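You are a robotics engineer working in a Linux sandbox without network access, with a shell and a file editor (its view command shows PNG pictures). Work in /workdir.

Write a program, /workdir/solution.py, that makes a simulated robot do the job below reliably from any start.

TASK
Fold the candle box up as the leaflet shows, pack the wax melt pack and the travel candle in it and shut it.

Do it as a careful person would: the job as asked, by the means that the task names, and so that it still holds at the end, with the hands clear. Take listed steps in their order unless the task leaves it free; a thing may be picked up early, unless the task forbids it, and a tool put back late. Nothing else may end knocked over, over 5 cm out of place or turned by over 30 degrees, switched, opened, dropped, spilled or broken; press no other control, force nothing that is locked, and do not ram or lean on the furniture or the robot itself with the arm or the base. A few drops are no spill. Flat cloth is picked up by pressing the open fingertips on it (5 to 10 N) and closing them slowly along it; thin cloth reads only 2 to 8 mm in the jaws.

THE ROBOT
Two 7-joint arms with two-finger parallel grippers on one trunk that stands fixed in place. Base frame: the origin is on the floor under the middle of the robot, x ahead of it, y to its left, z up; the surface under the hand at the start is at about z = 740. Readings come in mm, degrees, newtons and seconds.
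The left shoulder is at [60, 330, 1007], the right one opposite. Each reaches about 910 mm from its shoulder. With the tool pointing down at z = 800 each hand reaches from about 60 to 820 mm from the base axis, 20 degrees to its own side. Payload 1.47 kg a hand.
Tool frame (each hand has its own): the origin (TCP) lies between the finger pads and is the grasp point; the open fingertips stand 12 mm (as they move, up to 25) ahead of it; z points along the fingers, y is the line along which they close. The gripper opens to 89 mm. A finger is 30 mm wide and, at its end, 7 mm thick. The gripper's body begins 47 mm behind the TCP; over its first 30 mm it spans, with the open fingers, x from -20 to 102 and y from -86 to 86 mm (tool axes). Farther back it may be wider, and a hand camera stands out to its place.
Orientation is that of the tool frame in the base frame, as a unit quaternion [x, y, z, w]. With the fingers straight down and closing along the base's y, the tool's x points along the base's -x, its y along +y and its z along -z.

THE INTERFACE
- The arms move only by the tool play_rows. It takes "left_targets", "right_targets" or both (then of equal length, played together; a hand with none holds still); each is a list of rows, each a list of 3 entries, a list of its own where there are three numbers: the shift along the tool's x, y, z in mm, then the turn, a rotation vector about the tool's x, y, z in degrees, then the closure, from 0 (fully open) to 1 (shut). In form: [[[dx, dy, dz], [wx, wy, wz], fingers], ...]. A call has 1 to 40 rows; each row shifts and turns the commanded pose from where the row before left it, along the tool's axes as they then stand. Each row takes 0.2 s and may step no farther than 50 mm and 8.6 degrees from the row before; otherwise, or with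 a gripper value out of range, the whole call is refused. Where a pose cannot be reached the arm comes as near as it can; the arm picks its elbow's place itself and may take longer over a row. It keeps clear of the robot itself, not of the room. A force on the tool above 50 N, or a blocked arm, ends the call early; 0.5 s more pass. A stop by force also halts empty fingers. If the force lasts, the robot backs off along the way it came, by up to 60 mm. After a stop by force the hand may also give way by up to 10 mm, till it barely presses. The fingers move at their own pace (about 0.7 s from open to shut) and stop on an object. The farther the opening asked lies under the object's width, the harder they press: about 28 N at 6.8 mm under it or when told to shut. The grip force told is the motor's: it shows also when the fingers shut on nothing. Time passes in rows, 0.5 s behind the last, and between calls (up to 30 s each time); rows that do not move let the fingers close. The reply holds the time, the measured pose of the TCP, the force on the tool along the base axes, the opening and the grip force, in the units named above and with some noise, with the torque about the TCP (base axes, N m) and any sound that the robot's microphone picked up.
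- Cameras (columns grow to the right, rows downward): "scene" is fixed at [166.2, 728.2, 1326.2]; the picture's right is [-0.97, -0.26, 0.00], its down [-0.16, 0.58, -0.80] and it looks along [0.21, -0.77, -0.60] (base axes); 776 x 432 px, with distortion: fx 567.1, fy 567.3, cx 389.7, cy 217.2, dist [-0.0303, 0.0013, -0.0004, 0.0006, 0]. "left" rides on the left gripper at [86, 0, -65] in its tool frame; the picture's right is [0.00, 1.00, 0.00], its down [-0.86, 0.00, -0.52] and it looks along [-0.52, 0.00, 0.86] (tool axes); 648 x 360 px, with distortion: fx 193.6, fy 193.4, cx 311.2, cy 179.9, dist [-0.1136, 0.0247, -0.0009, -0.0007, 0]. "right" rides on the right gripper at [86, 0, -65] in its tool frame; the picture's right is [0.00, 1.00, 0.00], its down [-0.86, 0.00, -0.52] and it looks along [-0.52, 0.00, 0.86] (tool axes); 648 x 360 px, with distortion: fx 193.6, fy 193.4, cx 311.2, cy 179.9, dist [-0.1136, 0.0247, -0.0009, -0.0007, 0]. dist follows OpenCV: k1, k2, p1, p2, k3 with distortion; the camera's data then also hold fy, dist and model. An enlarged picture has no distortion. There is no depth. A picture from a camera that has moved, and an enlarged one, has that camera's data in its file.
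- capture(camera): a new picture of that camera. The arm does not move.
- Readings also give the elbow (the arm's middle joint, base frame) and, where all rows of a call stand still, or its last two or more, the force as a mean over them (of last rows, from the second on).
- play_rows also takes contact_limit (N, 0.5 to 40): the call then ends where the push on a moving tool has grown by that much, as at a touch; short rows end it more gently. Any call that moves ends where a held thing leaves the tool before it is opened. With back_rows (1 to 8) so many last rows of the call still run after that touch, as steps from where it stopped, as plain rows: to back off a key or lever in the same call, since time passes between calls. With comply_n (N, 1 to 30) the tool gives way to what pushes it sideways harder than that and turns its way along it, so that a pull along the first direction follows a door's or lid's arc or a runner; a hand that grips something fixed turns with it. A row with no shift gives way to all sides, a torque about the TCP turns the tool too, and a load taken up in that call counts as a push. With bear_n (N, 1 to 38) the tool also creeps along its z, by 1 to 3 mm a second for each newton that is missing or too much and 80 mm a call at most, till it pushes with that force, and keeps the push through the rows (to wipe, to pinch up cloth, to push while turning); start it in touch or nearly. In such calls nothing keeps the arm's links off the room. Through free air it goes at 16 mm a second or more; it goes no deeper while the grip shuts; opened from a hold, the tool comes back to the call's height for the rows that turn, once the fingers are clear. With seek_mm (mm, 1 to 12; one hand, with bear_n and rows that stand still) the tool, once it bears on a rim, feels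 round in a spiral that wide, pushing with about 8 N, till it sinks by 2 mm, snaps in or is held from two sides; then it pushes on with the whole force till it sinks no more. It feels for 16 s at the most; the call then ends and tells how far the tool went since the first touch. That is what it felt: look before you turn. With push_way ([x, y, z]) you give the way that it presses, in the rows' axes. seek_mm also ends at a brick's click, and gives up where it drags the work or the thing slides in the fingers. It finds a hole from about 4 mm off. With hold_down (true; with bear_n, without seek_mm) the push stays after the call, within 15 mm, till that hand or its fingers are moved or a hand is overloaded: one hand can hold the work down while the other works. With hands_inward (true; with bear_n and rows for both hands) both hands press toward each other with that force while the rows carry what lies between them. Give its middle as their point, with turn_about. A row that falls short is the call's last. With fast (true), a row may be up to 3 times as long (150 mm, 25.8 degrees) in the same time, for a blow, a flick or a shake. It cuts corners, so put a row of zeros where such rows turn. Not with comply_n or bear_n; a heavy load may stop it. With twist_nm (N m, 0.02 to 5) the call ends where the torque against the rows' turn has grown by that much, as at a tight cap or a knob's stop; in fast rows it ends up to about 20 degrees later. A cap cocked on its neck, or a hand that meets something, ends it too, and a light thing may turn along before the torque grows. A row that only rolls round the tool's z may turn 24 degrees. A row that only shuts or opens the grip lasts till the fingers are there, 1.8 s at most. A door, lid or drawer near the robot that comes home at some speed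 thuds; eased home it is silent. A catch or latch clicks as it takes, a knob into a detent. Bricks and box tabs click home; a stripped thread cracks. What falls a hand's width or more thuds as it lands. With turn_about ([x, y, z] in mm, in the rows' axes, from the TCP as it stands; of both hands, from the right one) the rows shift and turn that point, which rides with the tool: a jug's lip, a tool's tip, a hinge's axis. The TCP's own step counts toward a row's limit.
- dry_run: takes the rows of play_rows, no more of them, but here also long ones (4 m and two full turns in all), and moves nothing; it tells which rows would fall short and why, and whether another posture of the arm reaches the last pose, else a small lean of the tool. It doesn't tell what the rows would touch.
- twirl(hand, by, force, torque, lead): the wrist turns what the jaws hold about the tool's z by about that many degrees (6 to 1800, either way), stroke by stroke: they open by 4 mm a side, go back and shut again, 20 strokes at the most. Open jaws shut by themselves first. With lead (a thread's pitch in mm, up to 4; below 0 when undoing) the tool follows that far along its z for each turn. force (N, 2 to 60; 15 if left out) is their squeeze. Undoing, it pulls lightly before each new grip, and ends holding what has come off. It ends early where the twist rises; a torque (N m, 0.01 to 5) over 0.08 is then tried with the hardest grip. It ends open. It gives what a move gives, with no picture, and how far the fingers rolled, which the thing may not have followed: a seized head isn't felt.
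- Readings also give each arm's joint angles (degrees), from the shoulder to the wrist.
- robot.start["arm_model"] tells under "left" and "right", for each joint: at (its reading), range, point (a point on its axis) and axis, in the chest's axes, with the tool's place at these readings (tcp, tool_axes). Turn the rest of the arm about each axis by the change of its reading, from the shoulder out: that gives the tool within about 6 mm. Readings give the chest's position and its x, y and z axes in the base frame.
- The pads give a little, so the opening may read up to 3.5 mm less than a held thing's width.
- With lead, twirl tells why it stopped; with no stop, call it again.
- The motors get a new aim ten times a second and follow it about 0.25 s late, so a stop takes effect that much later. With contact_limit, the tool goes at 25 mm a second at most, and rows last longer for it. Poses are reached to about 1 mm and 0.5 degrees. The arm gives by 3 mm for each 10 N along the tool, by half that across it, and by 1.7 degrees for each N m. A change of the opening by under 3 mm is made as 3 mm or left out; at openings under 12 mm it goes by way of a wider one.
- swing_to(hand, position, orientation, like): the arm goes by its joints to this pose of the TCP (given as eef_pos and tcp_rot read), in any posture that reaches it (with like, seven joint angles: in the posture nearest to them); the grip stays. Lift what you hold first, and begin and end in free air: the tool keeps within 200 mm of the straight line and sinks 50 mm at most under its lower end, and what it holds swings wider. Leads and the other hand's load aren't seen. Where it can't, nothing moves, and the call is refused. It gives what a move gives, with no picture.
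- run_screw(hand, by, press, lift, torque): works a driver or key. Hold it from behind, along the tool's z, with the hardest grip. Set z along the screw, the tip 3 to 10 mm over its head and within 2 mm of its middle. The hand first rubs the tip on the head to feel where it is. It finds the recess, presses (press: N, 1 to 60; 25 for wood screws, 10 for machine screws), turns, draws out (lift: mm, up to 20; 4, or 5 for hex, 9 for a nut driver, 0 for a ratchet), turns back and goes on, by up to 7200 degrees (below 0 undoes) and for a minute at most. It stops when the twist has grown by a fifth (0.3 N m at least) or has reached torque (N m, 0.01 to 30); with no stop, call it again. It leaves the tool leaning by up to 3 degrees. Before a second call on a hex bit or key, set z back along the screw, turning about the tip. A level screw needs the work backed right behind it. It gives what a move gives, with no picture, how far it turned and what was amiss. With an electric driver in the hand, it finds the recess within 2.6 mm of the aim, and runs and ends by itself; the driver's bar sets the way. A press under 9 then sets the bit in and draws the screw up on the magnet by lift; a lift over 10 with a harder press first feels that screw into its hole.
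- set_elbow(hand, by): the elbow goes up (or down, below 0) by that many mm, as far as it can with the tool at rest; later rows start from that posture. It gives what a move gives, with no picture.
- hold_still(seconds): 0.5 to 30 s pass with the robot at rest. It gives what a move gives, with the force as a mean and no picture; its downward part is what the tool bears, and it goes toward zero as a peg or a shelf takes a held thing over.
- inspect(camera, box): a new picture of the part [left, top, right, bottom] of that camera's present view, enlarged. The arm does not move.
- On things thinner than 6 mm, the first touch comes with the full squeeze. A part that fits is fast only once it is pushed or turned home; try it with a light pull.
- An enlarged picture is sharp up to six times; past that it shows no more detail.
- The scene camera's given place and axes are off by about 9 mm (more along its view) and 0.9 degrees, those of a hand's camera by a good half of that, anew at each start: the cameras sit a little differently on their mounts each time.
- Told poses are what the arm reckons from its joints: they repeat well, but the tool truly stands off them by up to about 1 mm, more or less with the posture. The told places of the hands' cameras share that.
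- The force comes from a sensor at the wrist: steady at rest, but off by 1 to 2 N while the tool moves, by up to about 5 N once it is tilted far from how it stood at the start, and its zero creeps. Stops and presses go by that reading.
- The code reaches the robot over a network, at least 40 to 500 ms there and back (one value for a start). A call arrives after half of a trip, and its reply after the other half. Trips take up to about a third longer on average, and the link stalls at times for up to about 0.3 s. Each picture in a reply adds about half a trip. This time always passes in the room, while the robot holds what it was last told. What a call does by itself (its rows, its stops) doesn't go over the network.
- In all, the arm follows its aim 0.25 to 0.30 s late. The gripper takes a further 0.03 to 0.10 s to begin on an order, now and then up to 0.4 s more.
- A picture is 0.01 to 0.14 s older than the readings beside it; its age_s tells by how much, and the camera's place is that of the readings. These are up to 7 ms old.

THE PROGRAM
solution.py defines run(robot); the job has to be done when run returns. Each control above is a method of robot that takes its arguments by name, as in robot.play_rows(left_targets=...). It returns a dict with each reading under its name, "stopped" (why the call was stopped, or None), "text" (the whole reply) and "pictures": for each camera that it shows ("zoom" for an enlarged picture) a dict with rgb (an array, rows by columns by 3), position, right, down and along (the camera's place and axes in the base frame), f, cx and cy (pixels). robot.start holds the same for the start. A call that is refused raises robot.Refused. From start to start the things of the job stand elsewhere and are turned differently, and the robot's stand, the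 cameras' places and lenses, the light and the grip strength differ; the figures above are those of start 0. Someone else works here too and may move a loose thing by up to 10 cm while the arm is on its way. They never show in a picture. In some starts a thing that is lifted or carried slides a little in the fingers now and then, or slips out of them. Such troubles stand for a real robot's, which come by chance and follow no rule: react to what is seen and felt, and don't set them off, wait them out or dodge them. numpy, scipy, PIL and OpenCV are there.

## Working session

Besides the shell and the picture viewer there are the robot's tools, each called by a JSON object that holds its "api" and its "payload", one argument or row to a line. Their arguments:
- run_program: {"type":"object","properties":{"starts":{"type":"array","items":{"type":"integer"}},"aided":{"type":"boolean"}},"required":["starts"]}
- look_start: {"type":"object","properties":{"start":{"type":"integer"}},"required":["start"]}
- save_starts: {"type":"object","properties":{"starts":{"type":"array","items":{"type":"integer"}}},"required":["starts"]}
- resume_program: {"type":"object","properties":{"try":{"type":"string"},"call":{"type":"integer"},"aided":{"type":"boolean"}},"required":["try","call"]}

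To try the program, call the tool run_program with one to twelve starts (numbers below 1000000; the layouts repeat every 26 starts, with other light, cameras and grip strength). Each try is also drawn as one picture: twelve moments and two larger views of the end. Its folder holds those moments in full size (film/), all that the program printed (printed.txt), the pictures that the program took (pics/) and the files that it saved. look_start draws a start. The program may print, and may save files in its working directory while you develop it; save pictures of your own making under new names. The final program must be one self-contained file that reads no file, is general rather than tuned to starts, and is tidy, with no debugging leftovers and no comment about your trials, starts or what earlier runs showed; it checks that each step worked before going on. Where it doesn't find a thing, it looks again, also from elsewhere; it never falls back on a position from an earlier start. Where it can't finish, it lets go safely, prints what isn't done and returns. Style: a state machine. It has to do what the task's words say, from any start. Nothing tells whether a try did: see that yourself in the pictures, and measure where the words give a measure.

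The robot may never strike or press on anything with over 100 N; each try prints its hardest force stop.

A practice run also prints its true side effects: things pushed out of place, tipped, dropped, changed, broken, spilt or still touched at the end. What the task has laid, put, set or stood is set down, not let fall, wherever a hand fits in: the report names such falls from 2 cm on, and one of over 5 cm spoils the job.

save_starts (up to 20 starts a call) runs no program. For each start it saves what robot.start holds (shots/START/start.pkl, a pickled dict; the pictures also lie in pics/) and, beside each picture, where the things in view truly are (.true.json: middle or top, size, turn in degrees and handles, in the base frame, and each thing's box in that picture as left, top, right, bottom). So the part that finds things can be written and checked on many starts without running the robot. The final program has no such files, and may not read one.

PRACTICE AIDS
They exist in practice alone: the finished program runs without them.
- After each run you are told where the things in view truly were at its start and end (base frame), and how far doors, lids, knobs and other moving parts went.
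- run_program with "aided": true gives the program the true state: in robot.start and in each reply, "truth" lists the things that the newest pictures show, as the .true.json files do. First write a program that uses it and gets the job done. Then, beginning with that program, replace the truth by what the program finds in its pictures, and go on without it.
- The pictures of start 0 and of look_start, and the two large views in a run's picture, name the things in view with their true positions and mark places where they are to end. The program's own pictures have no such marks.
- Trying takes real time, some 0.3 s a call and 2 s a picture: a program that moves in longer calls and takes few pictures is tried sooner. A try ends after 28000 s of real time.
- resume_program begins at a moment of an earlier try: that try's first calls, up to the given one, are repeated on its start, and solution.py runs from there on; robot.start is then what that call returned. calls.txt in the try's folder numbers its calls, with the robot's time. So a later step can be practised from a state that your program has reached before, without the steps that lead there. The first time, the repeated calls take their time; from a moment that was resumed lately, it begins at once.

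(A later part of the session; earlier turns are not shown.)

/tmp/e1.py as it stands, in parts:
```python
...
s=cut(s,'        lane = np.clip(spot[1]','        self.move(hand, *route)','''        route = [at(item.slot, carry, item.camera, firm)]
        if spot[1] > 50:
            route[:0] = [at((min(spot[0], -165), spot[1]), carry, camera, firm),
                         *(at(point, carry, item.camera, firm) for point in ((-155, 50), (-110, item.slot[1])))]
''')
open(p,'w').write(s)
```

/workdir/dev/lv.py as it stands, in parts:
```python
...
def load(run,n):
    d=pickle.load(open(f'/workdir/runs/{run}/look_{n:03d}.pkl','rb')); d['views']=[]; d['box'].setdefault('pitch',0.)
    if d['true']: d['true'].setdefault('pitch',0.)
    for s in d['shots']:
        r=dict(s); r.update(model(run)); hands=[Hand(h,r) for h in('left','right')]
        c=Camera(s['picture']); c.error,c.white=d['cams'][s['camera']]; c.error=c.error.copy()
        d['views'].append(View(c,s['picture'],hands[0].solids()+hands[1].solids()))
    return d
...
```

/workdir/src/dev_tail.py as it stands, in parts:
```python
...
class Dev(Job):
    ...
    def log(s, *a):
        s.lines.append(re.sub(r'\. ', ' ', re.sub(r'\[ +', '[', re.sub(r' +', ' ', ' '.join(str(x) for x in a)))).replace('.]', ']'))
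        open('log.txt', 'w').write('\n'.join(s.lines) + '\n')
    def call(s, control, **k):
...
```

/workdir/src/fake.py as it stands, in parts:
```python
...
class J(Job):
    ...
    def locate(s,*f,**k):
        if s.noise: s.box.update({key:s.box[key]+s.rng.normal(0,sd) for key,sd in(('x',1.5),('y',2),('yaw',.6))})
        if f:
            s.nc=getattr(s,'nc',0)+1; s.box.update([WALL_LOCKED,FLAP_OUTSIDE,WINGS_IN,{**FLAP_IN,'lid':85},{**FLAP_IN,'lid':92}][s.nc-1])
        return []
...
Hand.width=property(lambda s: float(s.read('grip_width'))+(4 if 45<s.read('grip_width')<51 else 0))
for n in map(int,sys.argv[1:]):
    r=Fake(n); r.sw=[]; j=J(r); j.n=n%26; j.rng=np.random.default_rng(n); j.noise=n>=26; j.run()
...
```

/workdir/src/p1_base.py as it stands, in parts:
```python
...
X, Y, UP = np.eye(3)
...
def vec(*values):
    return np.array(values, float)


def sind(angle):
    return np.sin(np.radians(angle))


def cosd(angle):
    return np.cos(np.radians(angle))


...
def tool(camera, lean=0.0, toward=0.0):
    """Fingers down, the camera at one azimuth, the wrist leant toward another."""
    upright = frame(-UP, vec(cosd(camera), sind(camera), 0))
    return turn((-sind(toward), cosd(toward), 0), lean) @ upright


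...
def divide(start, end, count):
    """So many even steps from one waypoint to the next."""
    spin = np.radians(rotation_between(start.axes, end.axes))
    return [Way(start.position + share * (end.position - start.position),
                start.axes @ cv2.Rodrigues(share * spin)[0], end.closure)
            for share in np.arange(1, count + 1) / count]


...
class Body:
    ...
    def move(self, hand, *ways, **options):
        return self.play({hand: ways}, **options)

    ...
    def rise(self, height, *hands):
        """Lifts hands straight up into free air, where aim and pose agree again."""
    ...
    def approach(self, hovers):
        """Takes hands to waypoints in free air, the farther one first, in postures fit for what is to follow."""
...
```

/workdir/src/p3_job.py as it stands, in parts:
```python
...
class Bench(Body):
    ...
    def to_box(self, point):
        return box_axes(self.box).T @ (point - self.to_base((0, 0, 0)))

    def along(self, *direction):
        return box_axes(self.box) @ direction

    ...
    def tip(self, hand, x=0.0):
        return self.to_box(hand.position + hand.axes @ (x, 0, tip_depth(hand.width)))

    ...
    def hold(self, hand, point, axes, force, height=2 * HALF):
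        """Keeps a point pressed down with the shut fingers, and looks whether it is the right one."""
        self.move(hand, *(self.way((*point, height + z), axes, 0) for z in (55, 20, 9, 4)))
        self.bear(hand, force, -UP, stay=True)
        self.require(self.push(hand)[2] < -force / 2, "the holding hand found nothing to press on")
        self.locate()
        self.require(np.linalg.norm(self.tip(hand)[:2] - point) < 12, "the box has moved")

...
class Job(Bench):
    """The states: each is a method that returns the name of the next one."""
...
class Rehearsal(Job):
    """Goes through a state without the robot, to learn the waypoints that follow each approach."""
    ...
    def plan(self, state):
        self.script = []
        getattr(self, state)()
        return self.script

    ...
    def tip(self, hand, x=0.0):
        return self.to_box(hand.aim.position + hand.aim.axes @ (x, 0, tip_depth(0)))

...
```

View /tmp/sheet.png

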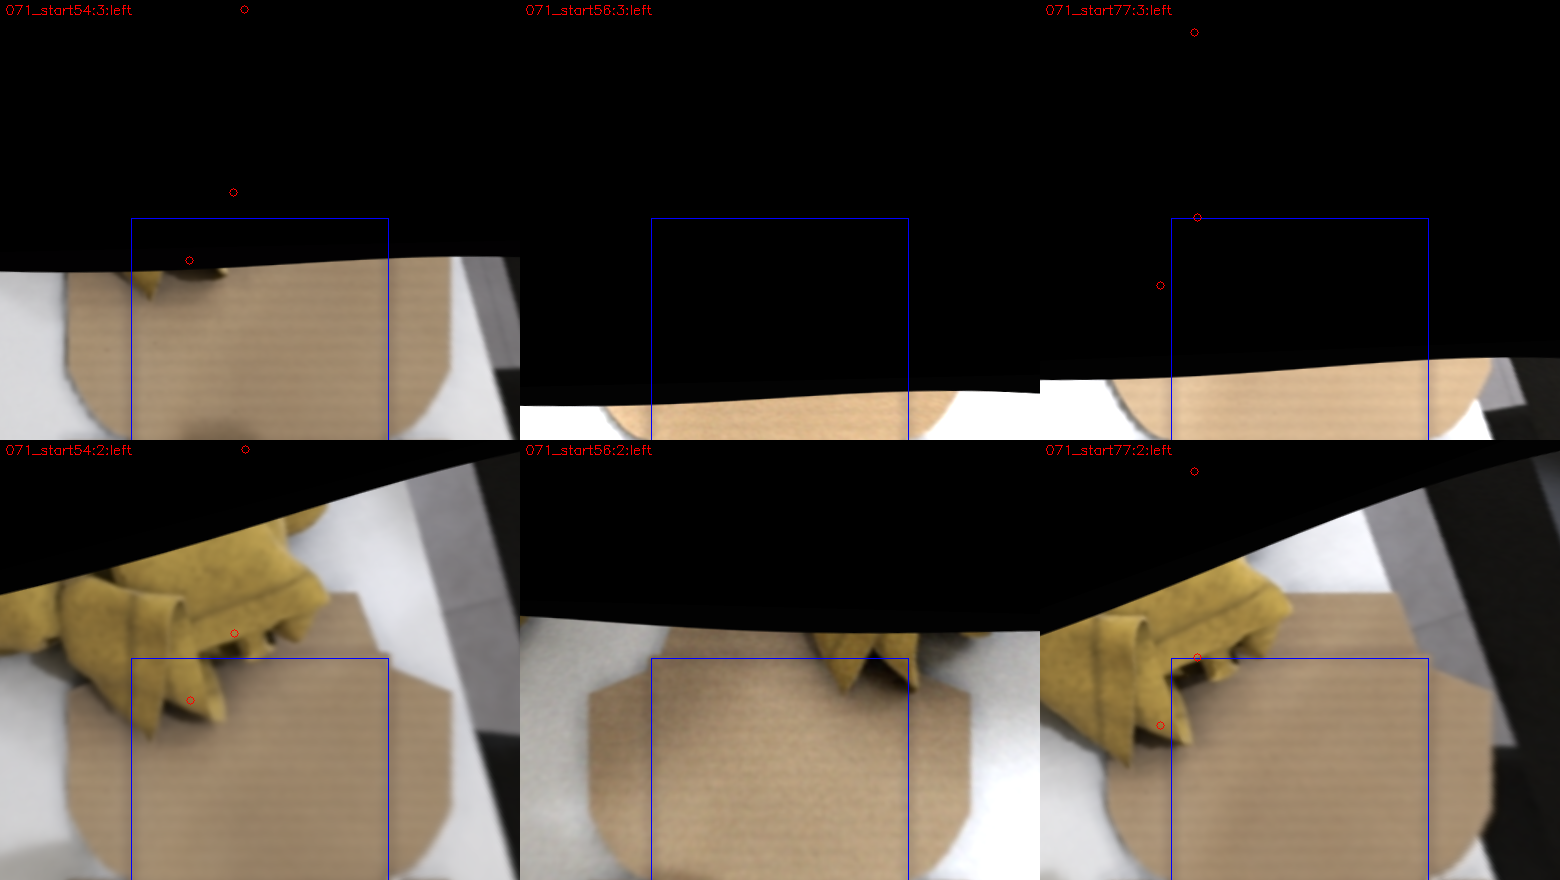

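```bash
cd /workdir; ls runs/070_*/x_* runs/067_*/x_* 2>/dev/null | sed 's/runs.//' | tr '\n' ' '; cat dev/exp_peel.py | head -70; tail -n 14 runs/070_start54/log.txt runs/070_start82/log.txt | cut -c1-220
```

```text
067_start103/x_up_left.png 067_start103/x_up_right.png 067_start106/x_up_left.png 067_start106/x_up_right.png 067_start108/x_up_left.png 067_start108/x_up_right.png 067_start129/x_up_left.png 067_start129/x_up_right.png 067_start132/x_up_left.png 067_start132/x_up_right.png 067_start155/x_up_left.png 067_start155/x_up_right.png 067_start54/x_up_left.png 067_start54/x_up_right.png 067_start56/x_up_left.png 067_start56/x_up_right.png 067_start77/x_up_left.png 067_start77/x_up_right.png 067_start82/x_up_left.png 067_start82/x_up_right.png 070_start103/x_up_left.png 070_start103/x_up_right.png 070_start56/x_up_left.png 070_start56/x_up_right.png 070_start77/x_up_left.png 070_start77/x_up_right.png 070_start80/x_up_left.png 070_start80/x_up_right.png 
import json
def start_number(s):
    p = s.robot.start['pictures']; key = np.concatenate([np.array(p[c]['rgb']).mean((0, 1)) for c in ('left', 'right', 'scene')])
    m = json.load(open('/workdir/dev/startkeys.json')); return int(min(m, key=lambda n: np.abs(m[n] - key).sum()))
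def corners(s, tag=''):
    t = s.truth.get('yellow t-shirt')
    if t and 'own_corners' in t: s.log('    corners', tag, *[s.to_box(vec(*c)).round().astype(int) for c in t['own_corners']], 'mid', vec(*t['centre']).round().astype(int))
def snap(s, name):
    for h in s.hands:
        r = s.call('capture', camera=h.name); cv2.imwrite(f'x_{name}_{h.name}.png', np.array(r['pictures'][h.name]['rgb']).astype(np.uint8)[..., ::-1])
def peel(s):
    n = start_number(s); v = (n // 26 - 2) % 4; s.log('START', n, 'variant', v)
    left, right = s.hands; x, y, _ = s.to_box(s.snag); s.script = []
    def over_cloth(height, width): return s.way((x, y, height), tool(90, 12, 90), width)
    def over_lid(height): return s.way((np.clip(x, -45, 45), y - 55, height), tool(-90, 25, -90), 0, (PAD_HALF_WIDTH, 0, tip_depth(0)))
    s.approach({left: over_cloth(120, 60), right: over_lid(110)})
    s.log('snag', x, y); corners(s)
    s.move(left, over_cloth(45, 60)); s.move(left, over_cloth(5, 60), contact_limit=6, step=4)
    height = s.tip(left)[2]
    s.move(left, *(over_cloth(height, width) for width in (50, 40, 30, 20, 10, 0, 0))); corners(s)
    s.move(right, over_lid(30)); s.move(right, over_lid(0), contact_limit=3, step=3)
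    d = s.along(*[(0, 0, 1), (0, .6, .8), (0, 0, 1), (np.sign(x) * .6, 0, .8)][v]); side = s.along(1, 0, 0); most = 0; gone = 0
    while gone < 100:
        f = -left.force @ d; most = max(most, f)
        if f > 36 or left.width < .8: break
        step = 10 if f < 3 else 5; gone += step
        ways = [left.shifted(step * d)]
        if v == 2 and f > 8: ways += [left.shifted(step * d + k * side) for k in (14, -14, 0)]
        s.move(left, *ways, step=4); corners(s, gone)
    snap(s, 'up'); s.log('MOST', most)
    return 'done'
Dev.crease_near_side = peel
Rehearsal.plan = lambda s, state: None
==> runs/070_start54/log.txt <==
#28 t56 K F[-2.3 -1.9 -21.8]@[-38 185 27] K[2 2.3 18 ]@[-32 210 131] w8.0 LID=17 -shirt[384 321 799] tee[84 95 25 0] box[-1 2 0 3 0] 
 c 135 [-43 227 94] [-39 207 22] K [-42 206 131] F [-46 180 27]
#29 t57 K F[-3.9 -0.8 -25.4]@[-38 185 30] K[2.1 2.4 21.3]@[-31 210 139] w8.0 LID=18 -shirt[384 321 803] tee[83 103 29 0] box[-2 3 0 3 0] 
 c 143 [-41 225 102] [-38 207 26] K [-40 206 139] F [-45 180 30]
#30 t58 K F[-3.4 -1 -25.3]@[-38 185 30] K[1.9 2.5 20.4]@[-31 209 143] w7.6 box[-2 3 0 3 0] 
 c 148 [-40 225 107] [-38 207 26] K [-40 205 143] F [-46 180 30]
#31 t60 K F[3.8 -1.5 -12 ]@[-41 176 29] w6.7 LID=-27 RW=2 BW=77 RBE=58 FL=14 LBE=62 FW=-18 -shirt[387 316 801] tee[115 127 46 0] box[-35 45 52 13 55] stopped in row 1 (right hand): the force on the tool passed its limit 
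#32 t61 L1042 K F[-1.2 0.5 -3.1]@[-31 171 7] LID=0 BW=45 RBE=44 LBE=49 FW=-14 -shirt[381 312 767] tee[121 28 50 0] box[-32 32 46 13 45] 
#33 t63 L1043 K F[-2 0.8 -3.5]@[-32 172 7] box[-32 32 46 13 45] 
#34 t64 L1044 K F[-2.1 0.7 -3.5]@[-32 172 7] box[-32 32 46 13 45] 
#35 t66 L1042 F F[-2 0.7 -3.5]@[-32 172 7] box[-32 32 46 13 45] 
#36 t68 L1043 F BW=42 LID=-17 tee[127 32 44 0] box[-33 16 30 13 28] 
#37 t70 L1044 F box[-33 16 30 13 28] 
end real1350 19:42:43 edge 252.0 (np.float64(-316.0), np.float64(240.0)) {'LID': -17, 'FL': 14, 'RW': 2, 'BW': 42, 'RBE': 44, 'LBE': 49, 'FW': -14}

==> runs/070_start82/log.txt <==
#24 t45 K F[-1.1 -3.2 -13.1]@[33 179 22] K[0.5 0.6 8.8]@[34 207 106] w4.4 LID=11 FL=12 -shirt[444 416 783] tee[4 47 20 0] box[-7 -16 1 -3 0] 
 c 105 [73 237 29] [65 215 12] K [54 221 106] F [51 193 22]
#25 t46 K F[-1.3 -1 -15.1]@[33 179 22] K[0.4 1.3 11.1]@[36 208 111] w4.0 box[-7 -16 1 -3 0] 
 c 113 [74 230 18] [65 215 13] K [56 221 111] F [51 193 22]
#26 t47 K F[-1.1 -1.6 -15.6]@[33 179 23] K[0.3 1.1 11.9]@[36 207 120] w4.0 box[-7 -15 1 -3 0] 
 c 121 [73 228 19] [65 214 14] K [56 220 120] F [51 192 23]
#27 t48 K F[0.5 -2 -6.9]@[34 173 8] w3.2 LID=-2 FL=4 LBE=33 BW=25 RBE=22 -shirt[442 414 767] candle[670 179 754] tee[3 26 15 0] box[-58 6 24 14 22] stopped in row 1 (right hand): the force on the tool passed its limit at
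#28 t49 L1042 K F[0.3 -1.9 -7.1]@[34 174 9] box[-58 6 24 14 22] 
#29 t51 L1043 K F[0.1 -1.6 -7 ]@[34 174 9] box[-58 6 24 14 22] 
#30 t52 L1044 K F[0.2 -2 -7 ]@[34 174 9] box[-58 6 24 14 22] 
#31 t53 L1042 F F[0.2 -2 -7 ]@[35 174 9] box[-58 6 24 14 22] 
#32 t55 L1043 F F[-0.1 -1.6 -1.8]@[35 146 42] LID=-10 tee[3 26 23 0] box[-58 -4 16 15 14] 
#33 t56 L1044 F F[-0.3 -1.7 -1.8]@[35 147 157] box[-58 -4 16 15 14] 
end real1188 19:40:03 edge 300.0 (np.float64(-212.0), np.float64(336.0)) {'LID': -10, 'FL': 4, 'LBE': 33, 'BW': 25, 'RBE': 22}
```

```bash
cd /workdir; cat > dev/exp_fan.py <<'E'

import json
def start_number(s):
    p = s.robot.start['pictures']; key = np.concatenate([np.array(p[c]['rgb']).mean((0, 1)) for c in ('left', 'right', 'scene')])
    m = json.load(open('/workdir/dev/startkeys.json')); return int(min(m, key=lambda n: np.abs(m[n] - key).sum()))
def corners(s, tag=''):
    t = getattr(s, 'truth', {}).get('yellow t-shirt')
    if t and 'own_corners' in t and not isinstance(s, Rehearsal): s.log('    c', tag, *[s.to_box(vec(*c)).round().astype(int) for c in t['own_corners'][1:3]], 'L', s.tip(s.left).round().astype(int))
def snap(s, name):
    if isinstance(s, Rehearsal) or not hasattr(s, 'log'): return
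    for h in s.hands:
        r = s.call('capture', camera=h.name); cv2.imwrite(f'x_{name}_{h.name}.png', np.array(r['pictures'][h.name]['rgb']).astype(np.uint8)[..., ::-1])
def fan(s):
    real = hasattr(s, 'log') and not isinstance(s, Rehearsal)
    v = (start_number(s) // 26 - 2) % 3 if real else 0
    if real: s.log('START', start_number(s), 'variant', v)
    pull, high = ((7, 45), (11, 45), (7, 22))[v]
    left, right = s.hands; caught = s.to_box(s.snag); side = np.sign(caught[0]); notch = vec(side * 62, 217, 0)
    def over_cloth(height, width, spot=None): return s.way((caught if spot is None else spot) + height * UP, tool(90, 12, 90), width)
    holding = tool(180, 25, -90); spot = (-side * 79, 165)
    s.approach({left: over_cloth(120, 60), right: s.way((spot[0], 120, 110), holding, 0)})
    s.locate(); caught = s.to_box(s.snag); corners(s, 'start %s' % caught)
    s.move(left, over_cloth(45, 60)); s.move(left, over_cloth(5, 60), contact_limit=6, step=4)
    height = s.tip(left)[2]
    s.move(left, *(over_cloth(height - sink, width) for sink, width in enumerate(np.linspace(48, 0, 4))))
    s.move(left, over_cloth(height + 10, 0), step=2); corners(s, 'pinched')
    s.hold(right, spot, holding, 24)
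    def outward(angle): return vec(side * sind(angle), cosd(angle), 0)
    for reach in (15, 45):
        s.move(left, over_cloth(min(high, 10 + reach), 0, notch + reach * outward(60)), step=6); corners(s, reach)
    for angle in (60, 60, 72, 86, 86, 68, 50, 32, 15, 15, 40, 65, 88, 88, 60, 30):
        reach = np.linalg.norm((s.tip(left) - notch)[:2])
        if reach > 150 or (real and left.width < 0.8): break
        way = over_cloth(high, 0, notch + reach * outward(angle))
        s.move(left, *divide(left.aim, way, 8), bear_n=pull, push_way=(way.axes.T @ s.along(*outward(angle))).tolist())
        corners(s, 'a%d' % angle)
    snap(s, 'out')
    s.move(left, over_cloth(70, 0, notch + 50 * outward(60)), step=15); corners(s, 'back')
    s.move(left, over_cloth(90, 0), step=15); corners(s, 'above')
    s.move(left, over_cloth(135, 0), step=8, contact_limit=5); corners(s, 'up'); snap(s, 'up')
    s.move(left, over_cloth(70, 0), step=15); s.move(left, over_cloth(25, 0), step=12); s.move(left, over_cloth(25, 50), over_cloth(25, 50)); s.rise(130, left, right); corners(s, 'end')
    return 'done'
Job.crease_near_side = fan
Job.rehearse = lambda s, state: setattr(s, 'script', Rehearsal(s).plan(state))
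E
sed 's|^for n in map(int,sys.argv\[1:\]):|exec(open("/workdir/dev/exp_fan.py").read()); ST.append("fan")\n&|' src/fake.py > /tmp/fake_fan.py; rm /tmp/fake/rec*; OMP_NUM_THREADS=1 V=2 python /tmp/fake_fan.py 2 4 25 2>&1 | grep -v "^-8" | tail -32; python dev/rep.py; sed -n '/def wrap/,/^for _k/p' src/dev_tail.py | grep -c getattr
```

```text
    962 None 
    3326 [  3. -22.  22. 108.   8.  92.  19.]
    0 None
    0 None
    0 None
    17 [ 74. -59. -56. 147. -41.  70. 150.] 
    18 [ 95. -46. -63. 137. -38.  63. 159.]
    11 None
The box is folded, packed and shut.
    27 None 
    95 [ 40.  11. -13.  94.   3.  74.  22.]
    0 None
    0 None
    0 None
    0 None 
    5 [ 19.  -8. -16. 127.  -2.  61.  95.]
    47 None 
    53 [ 23.  18.   6. 102.  26.  50.  15.]
    47 None 
    53 [ 19.  -9. -37. 128.   6.  64.  68.]
The box is folded, packed and shut.
    5025 None 
    19070 [ -1. -18.  19. 116.   6.  81.  11.]
    1 None
    0 None
    0 None
    17 [ 70. -61. -54. 149. -40.  70. 153.] 
    19 [ 93. -45. -62. 138. -37.  61. 162.]
    11 None
The box is folded, packed and shut.
survey wall 1 12#4(:-837)
COSTS 5024#25(survey R) 961#2(survey R)
3 t 95.80000000000003 swings 0.6666666666666666
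2
```

```bash
cd /workdir; ls; ls src dev runs | head -150
```

```text
__pycache__
dev
pics
runs
shots
solution.py
src
start0
dev:
__pycache__
allfake.sh
armfit.py
brief.sh
cam.py
cl.sh
clear.py
configs.pkl
core.py
dbg.py
ed.py
ev.py
exp_draw.py
exp_fan.py
exp_peel.py
exp_peel2.py
exp_side.py
gap.py
good075
items.py
last.sh
lib.py
lid.py
lidev.py
lv.py
p1_before_075.py
p1_before_075b.py
p3_before_072.py
p3_before_075.py
part.sh
plan.py
probe_fit.py
probe_fit2.py
probes.pkl
rep.py
replay.py
sheet.py
shut.py
some.sh
startkeys.json
top.py
trace.py
trueposes.pkl
v.py

runs:
003_start3
004_start11
005_start8
006_start8
007_start8
008_start8
009_start8
010_start8
011_start8
012_start8
013_start8
014_start8
015_start8
016_start8
017_start8
018_start8
019_start8
020_start8
021_start8
022_start8
023_start8
024_start8
025_start8
026_start8
027_start8
028_start8
029_start8
030_start8
031_start8
032_start8
033_start8
034_start8
035_start8
036_start8
037_start8
038_start8
039_start8
040_start8
041_start8
042_start8
043_start8
044_start8
045_start8
046_start8
047_start8
048_start8
049_start8
050_start8
051_start8
052_start16
052_start19
052_start2
052_start7
053_start16
053_start20
053_start7
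053_start8
054_start0
054_start16
054_start19
054_start2
054_start20
054_start5
055_start0
055_start2
055_start20
055_start5
056_start15
056_start3
056_start6
056_start8
057_start0
057_start7
058_start0
058_start2
058_start24
058_start5
059_start0
059_start2
059_start3
059_start5
060_start15
060_start2
060_start25
060_start5
061_start0
061_start15
061_start2
061_start25
061_start4
061_start8
062_start26
062_start33
062_start34
062_start35
062_start39
062_start42
062_start43
062_start46
063_start27
063_start32
063_start35
063_start36
```

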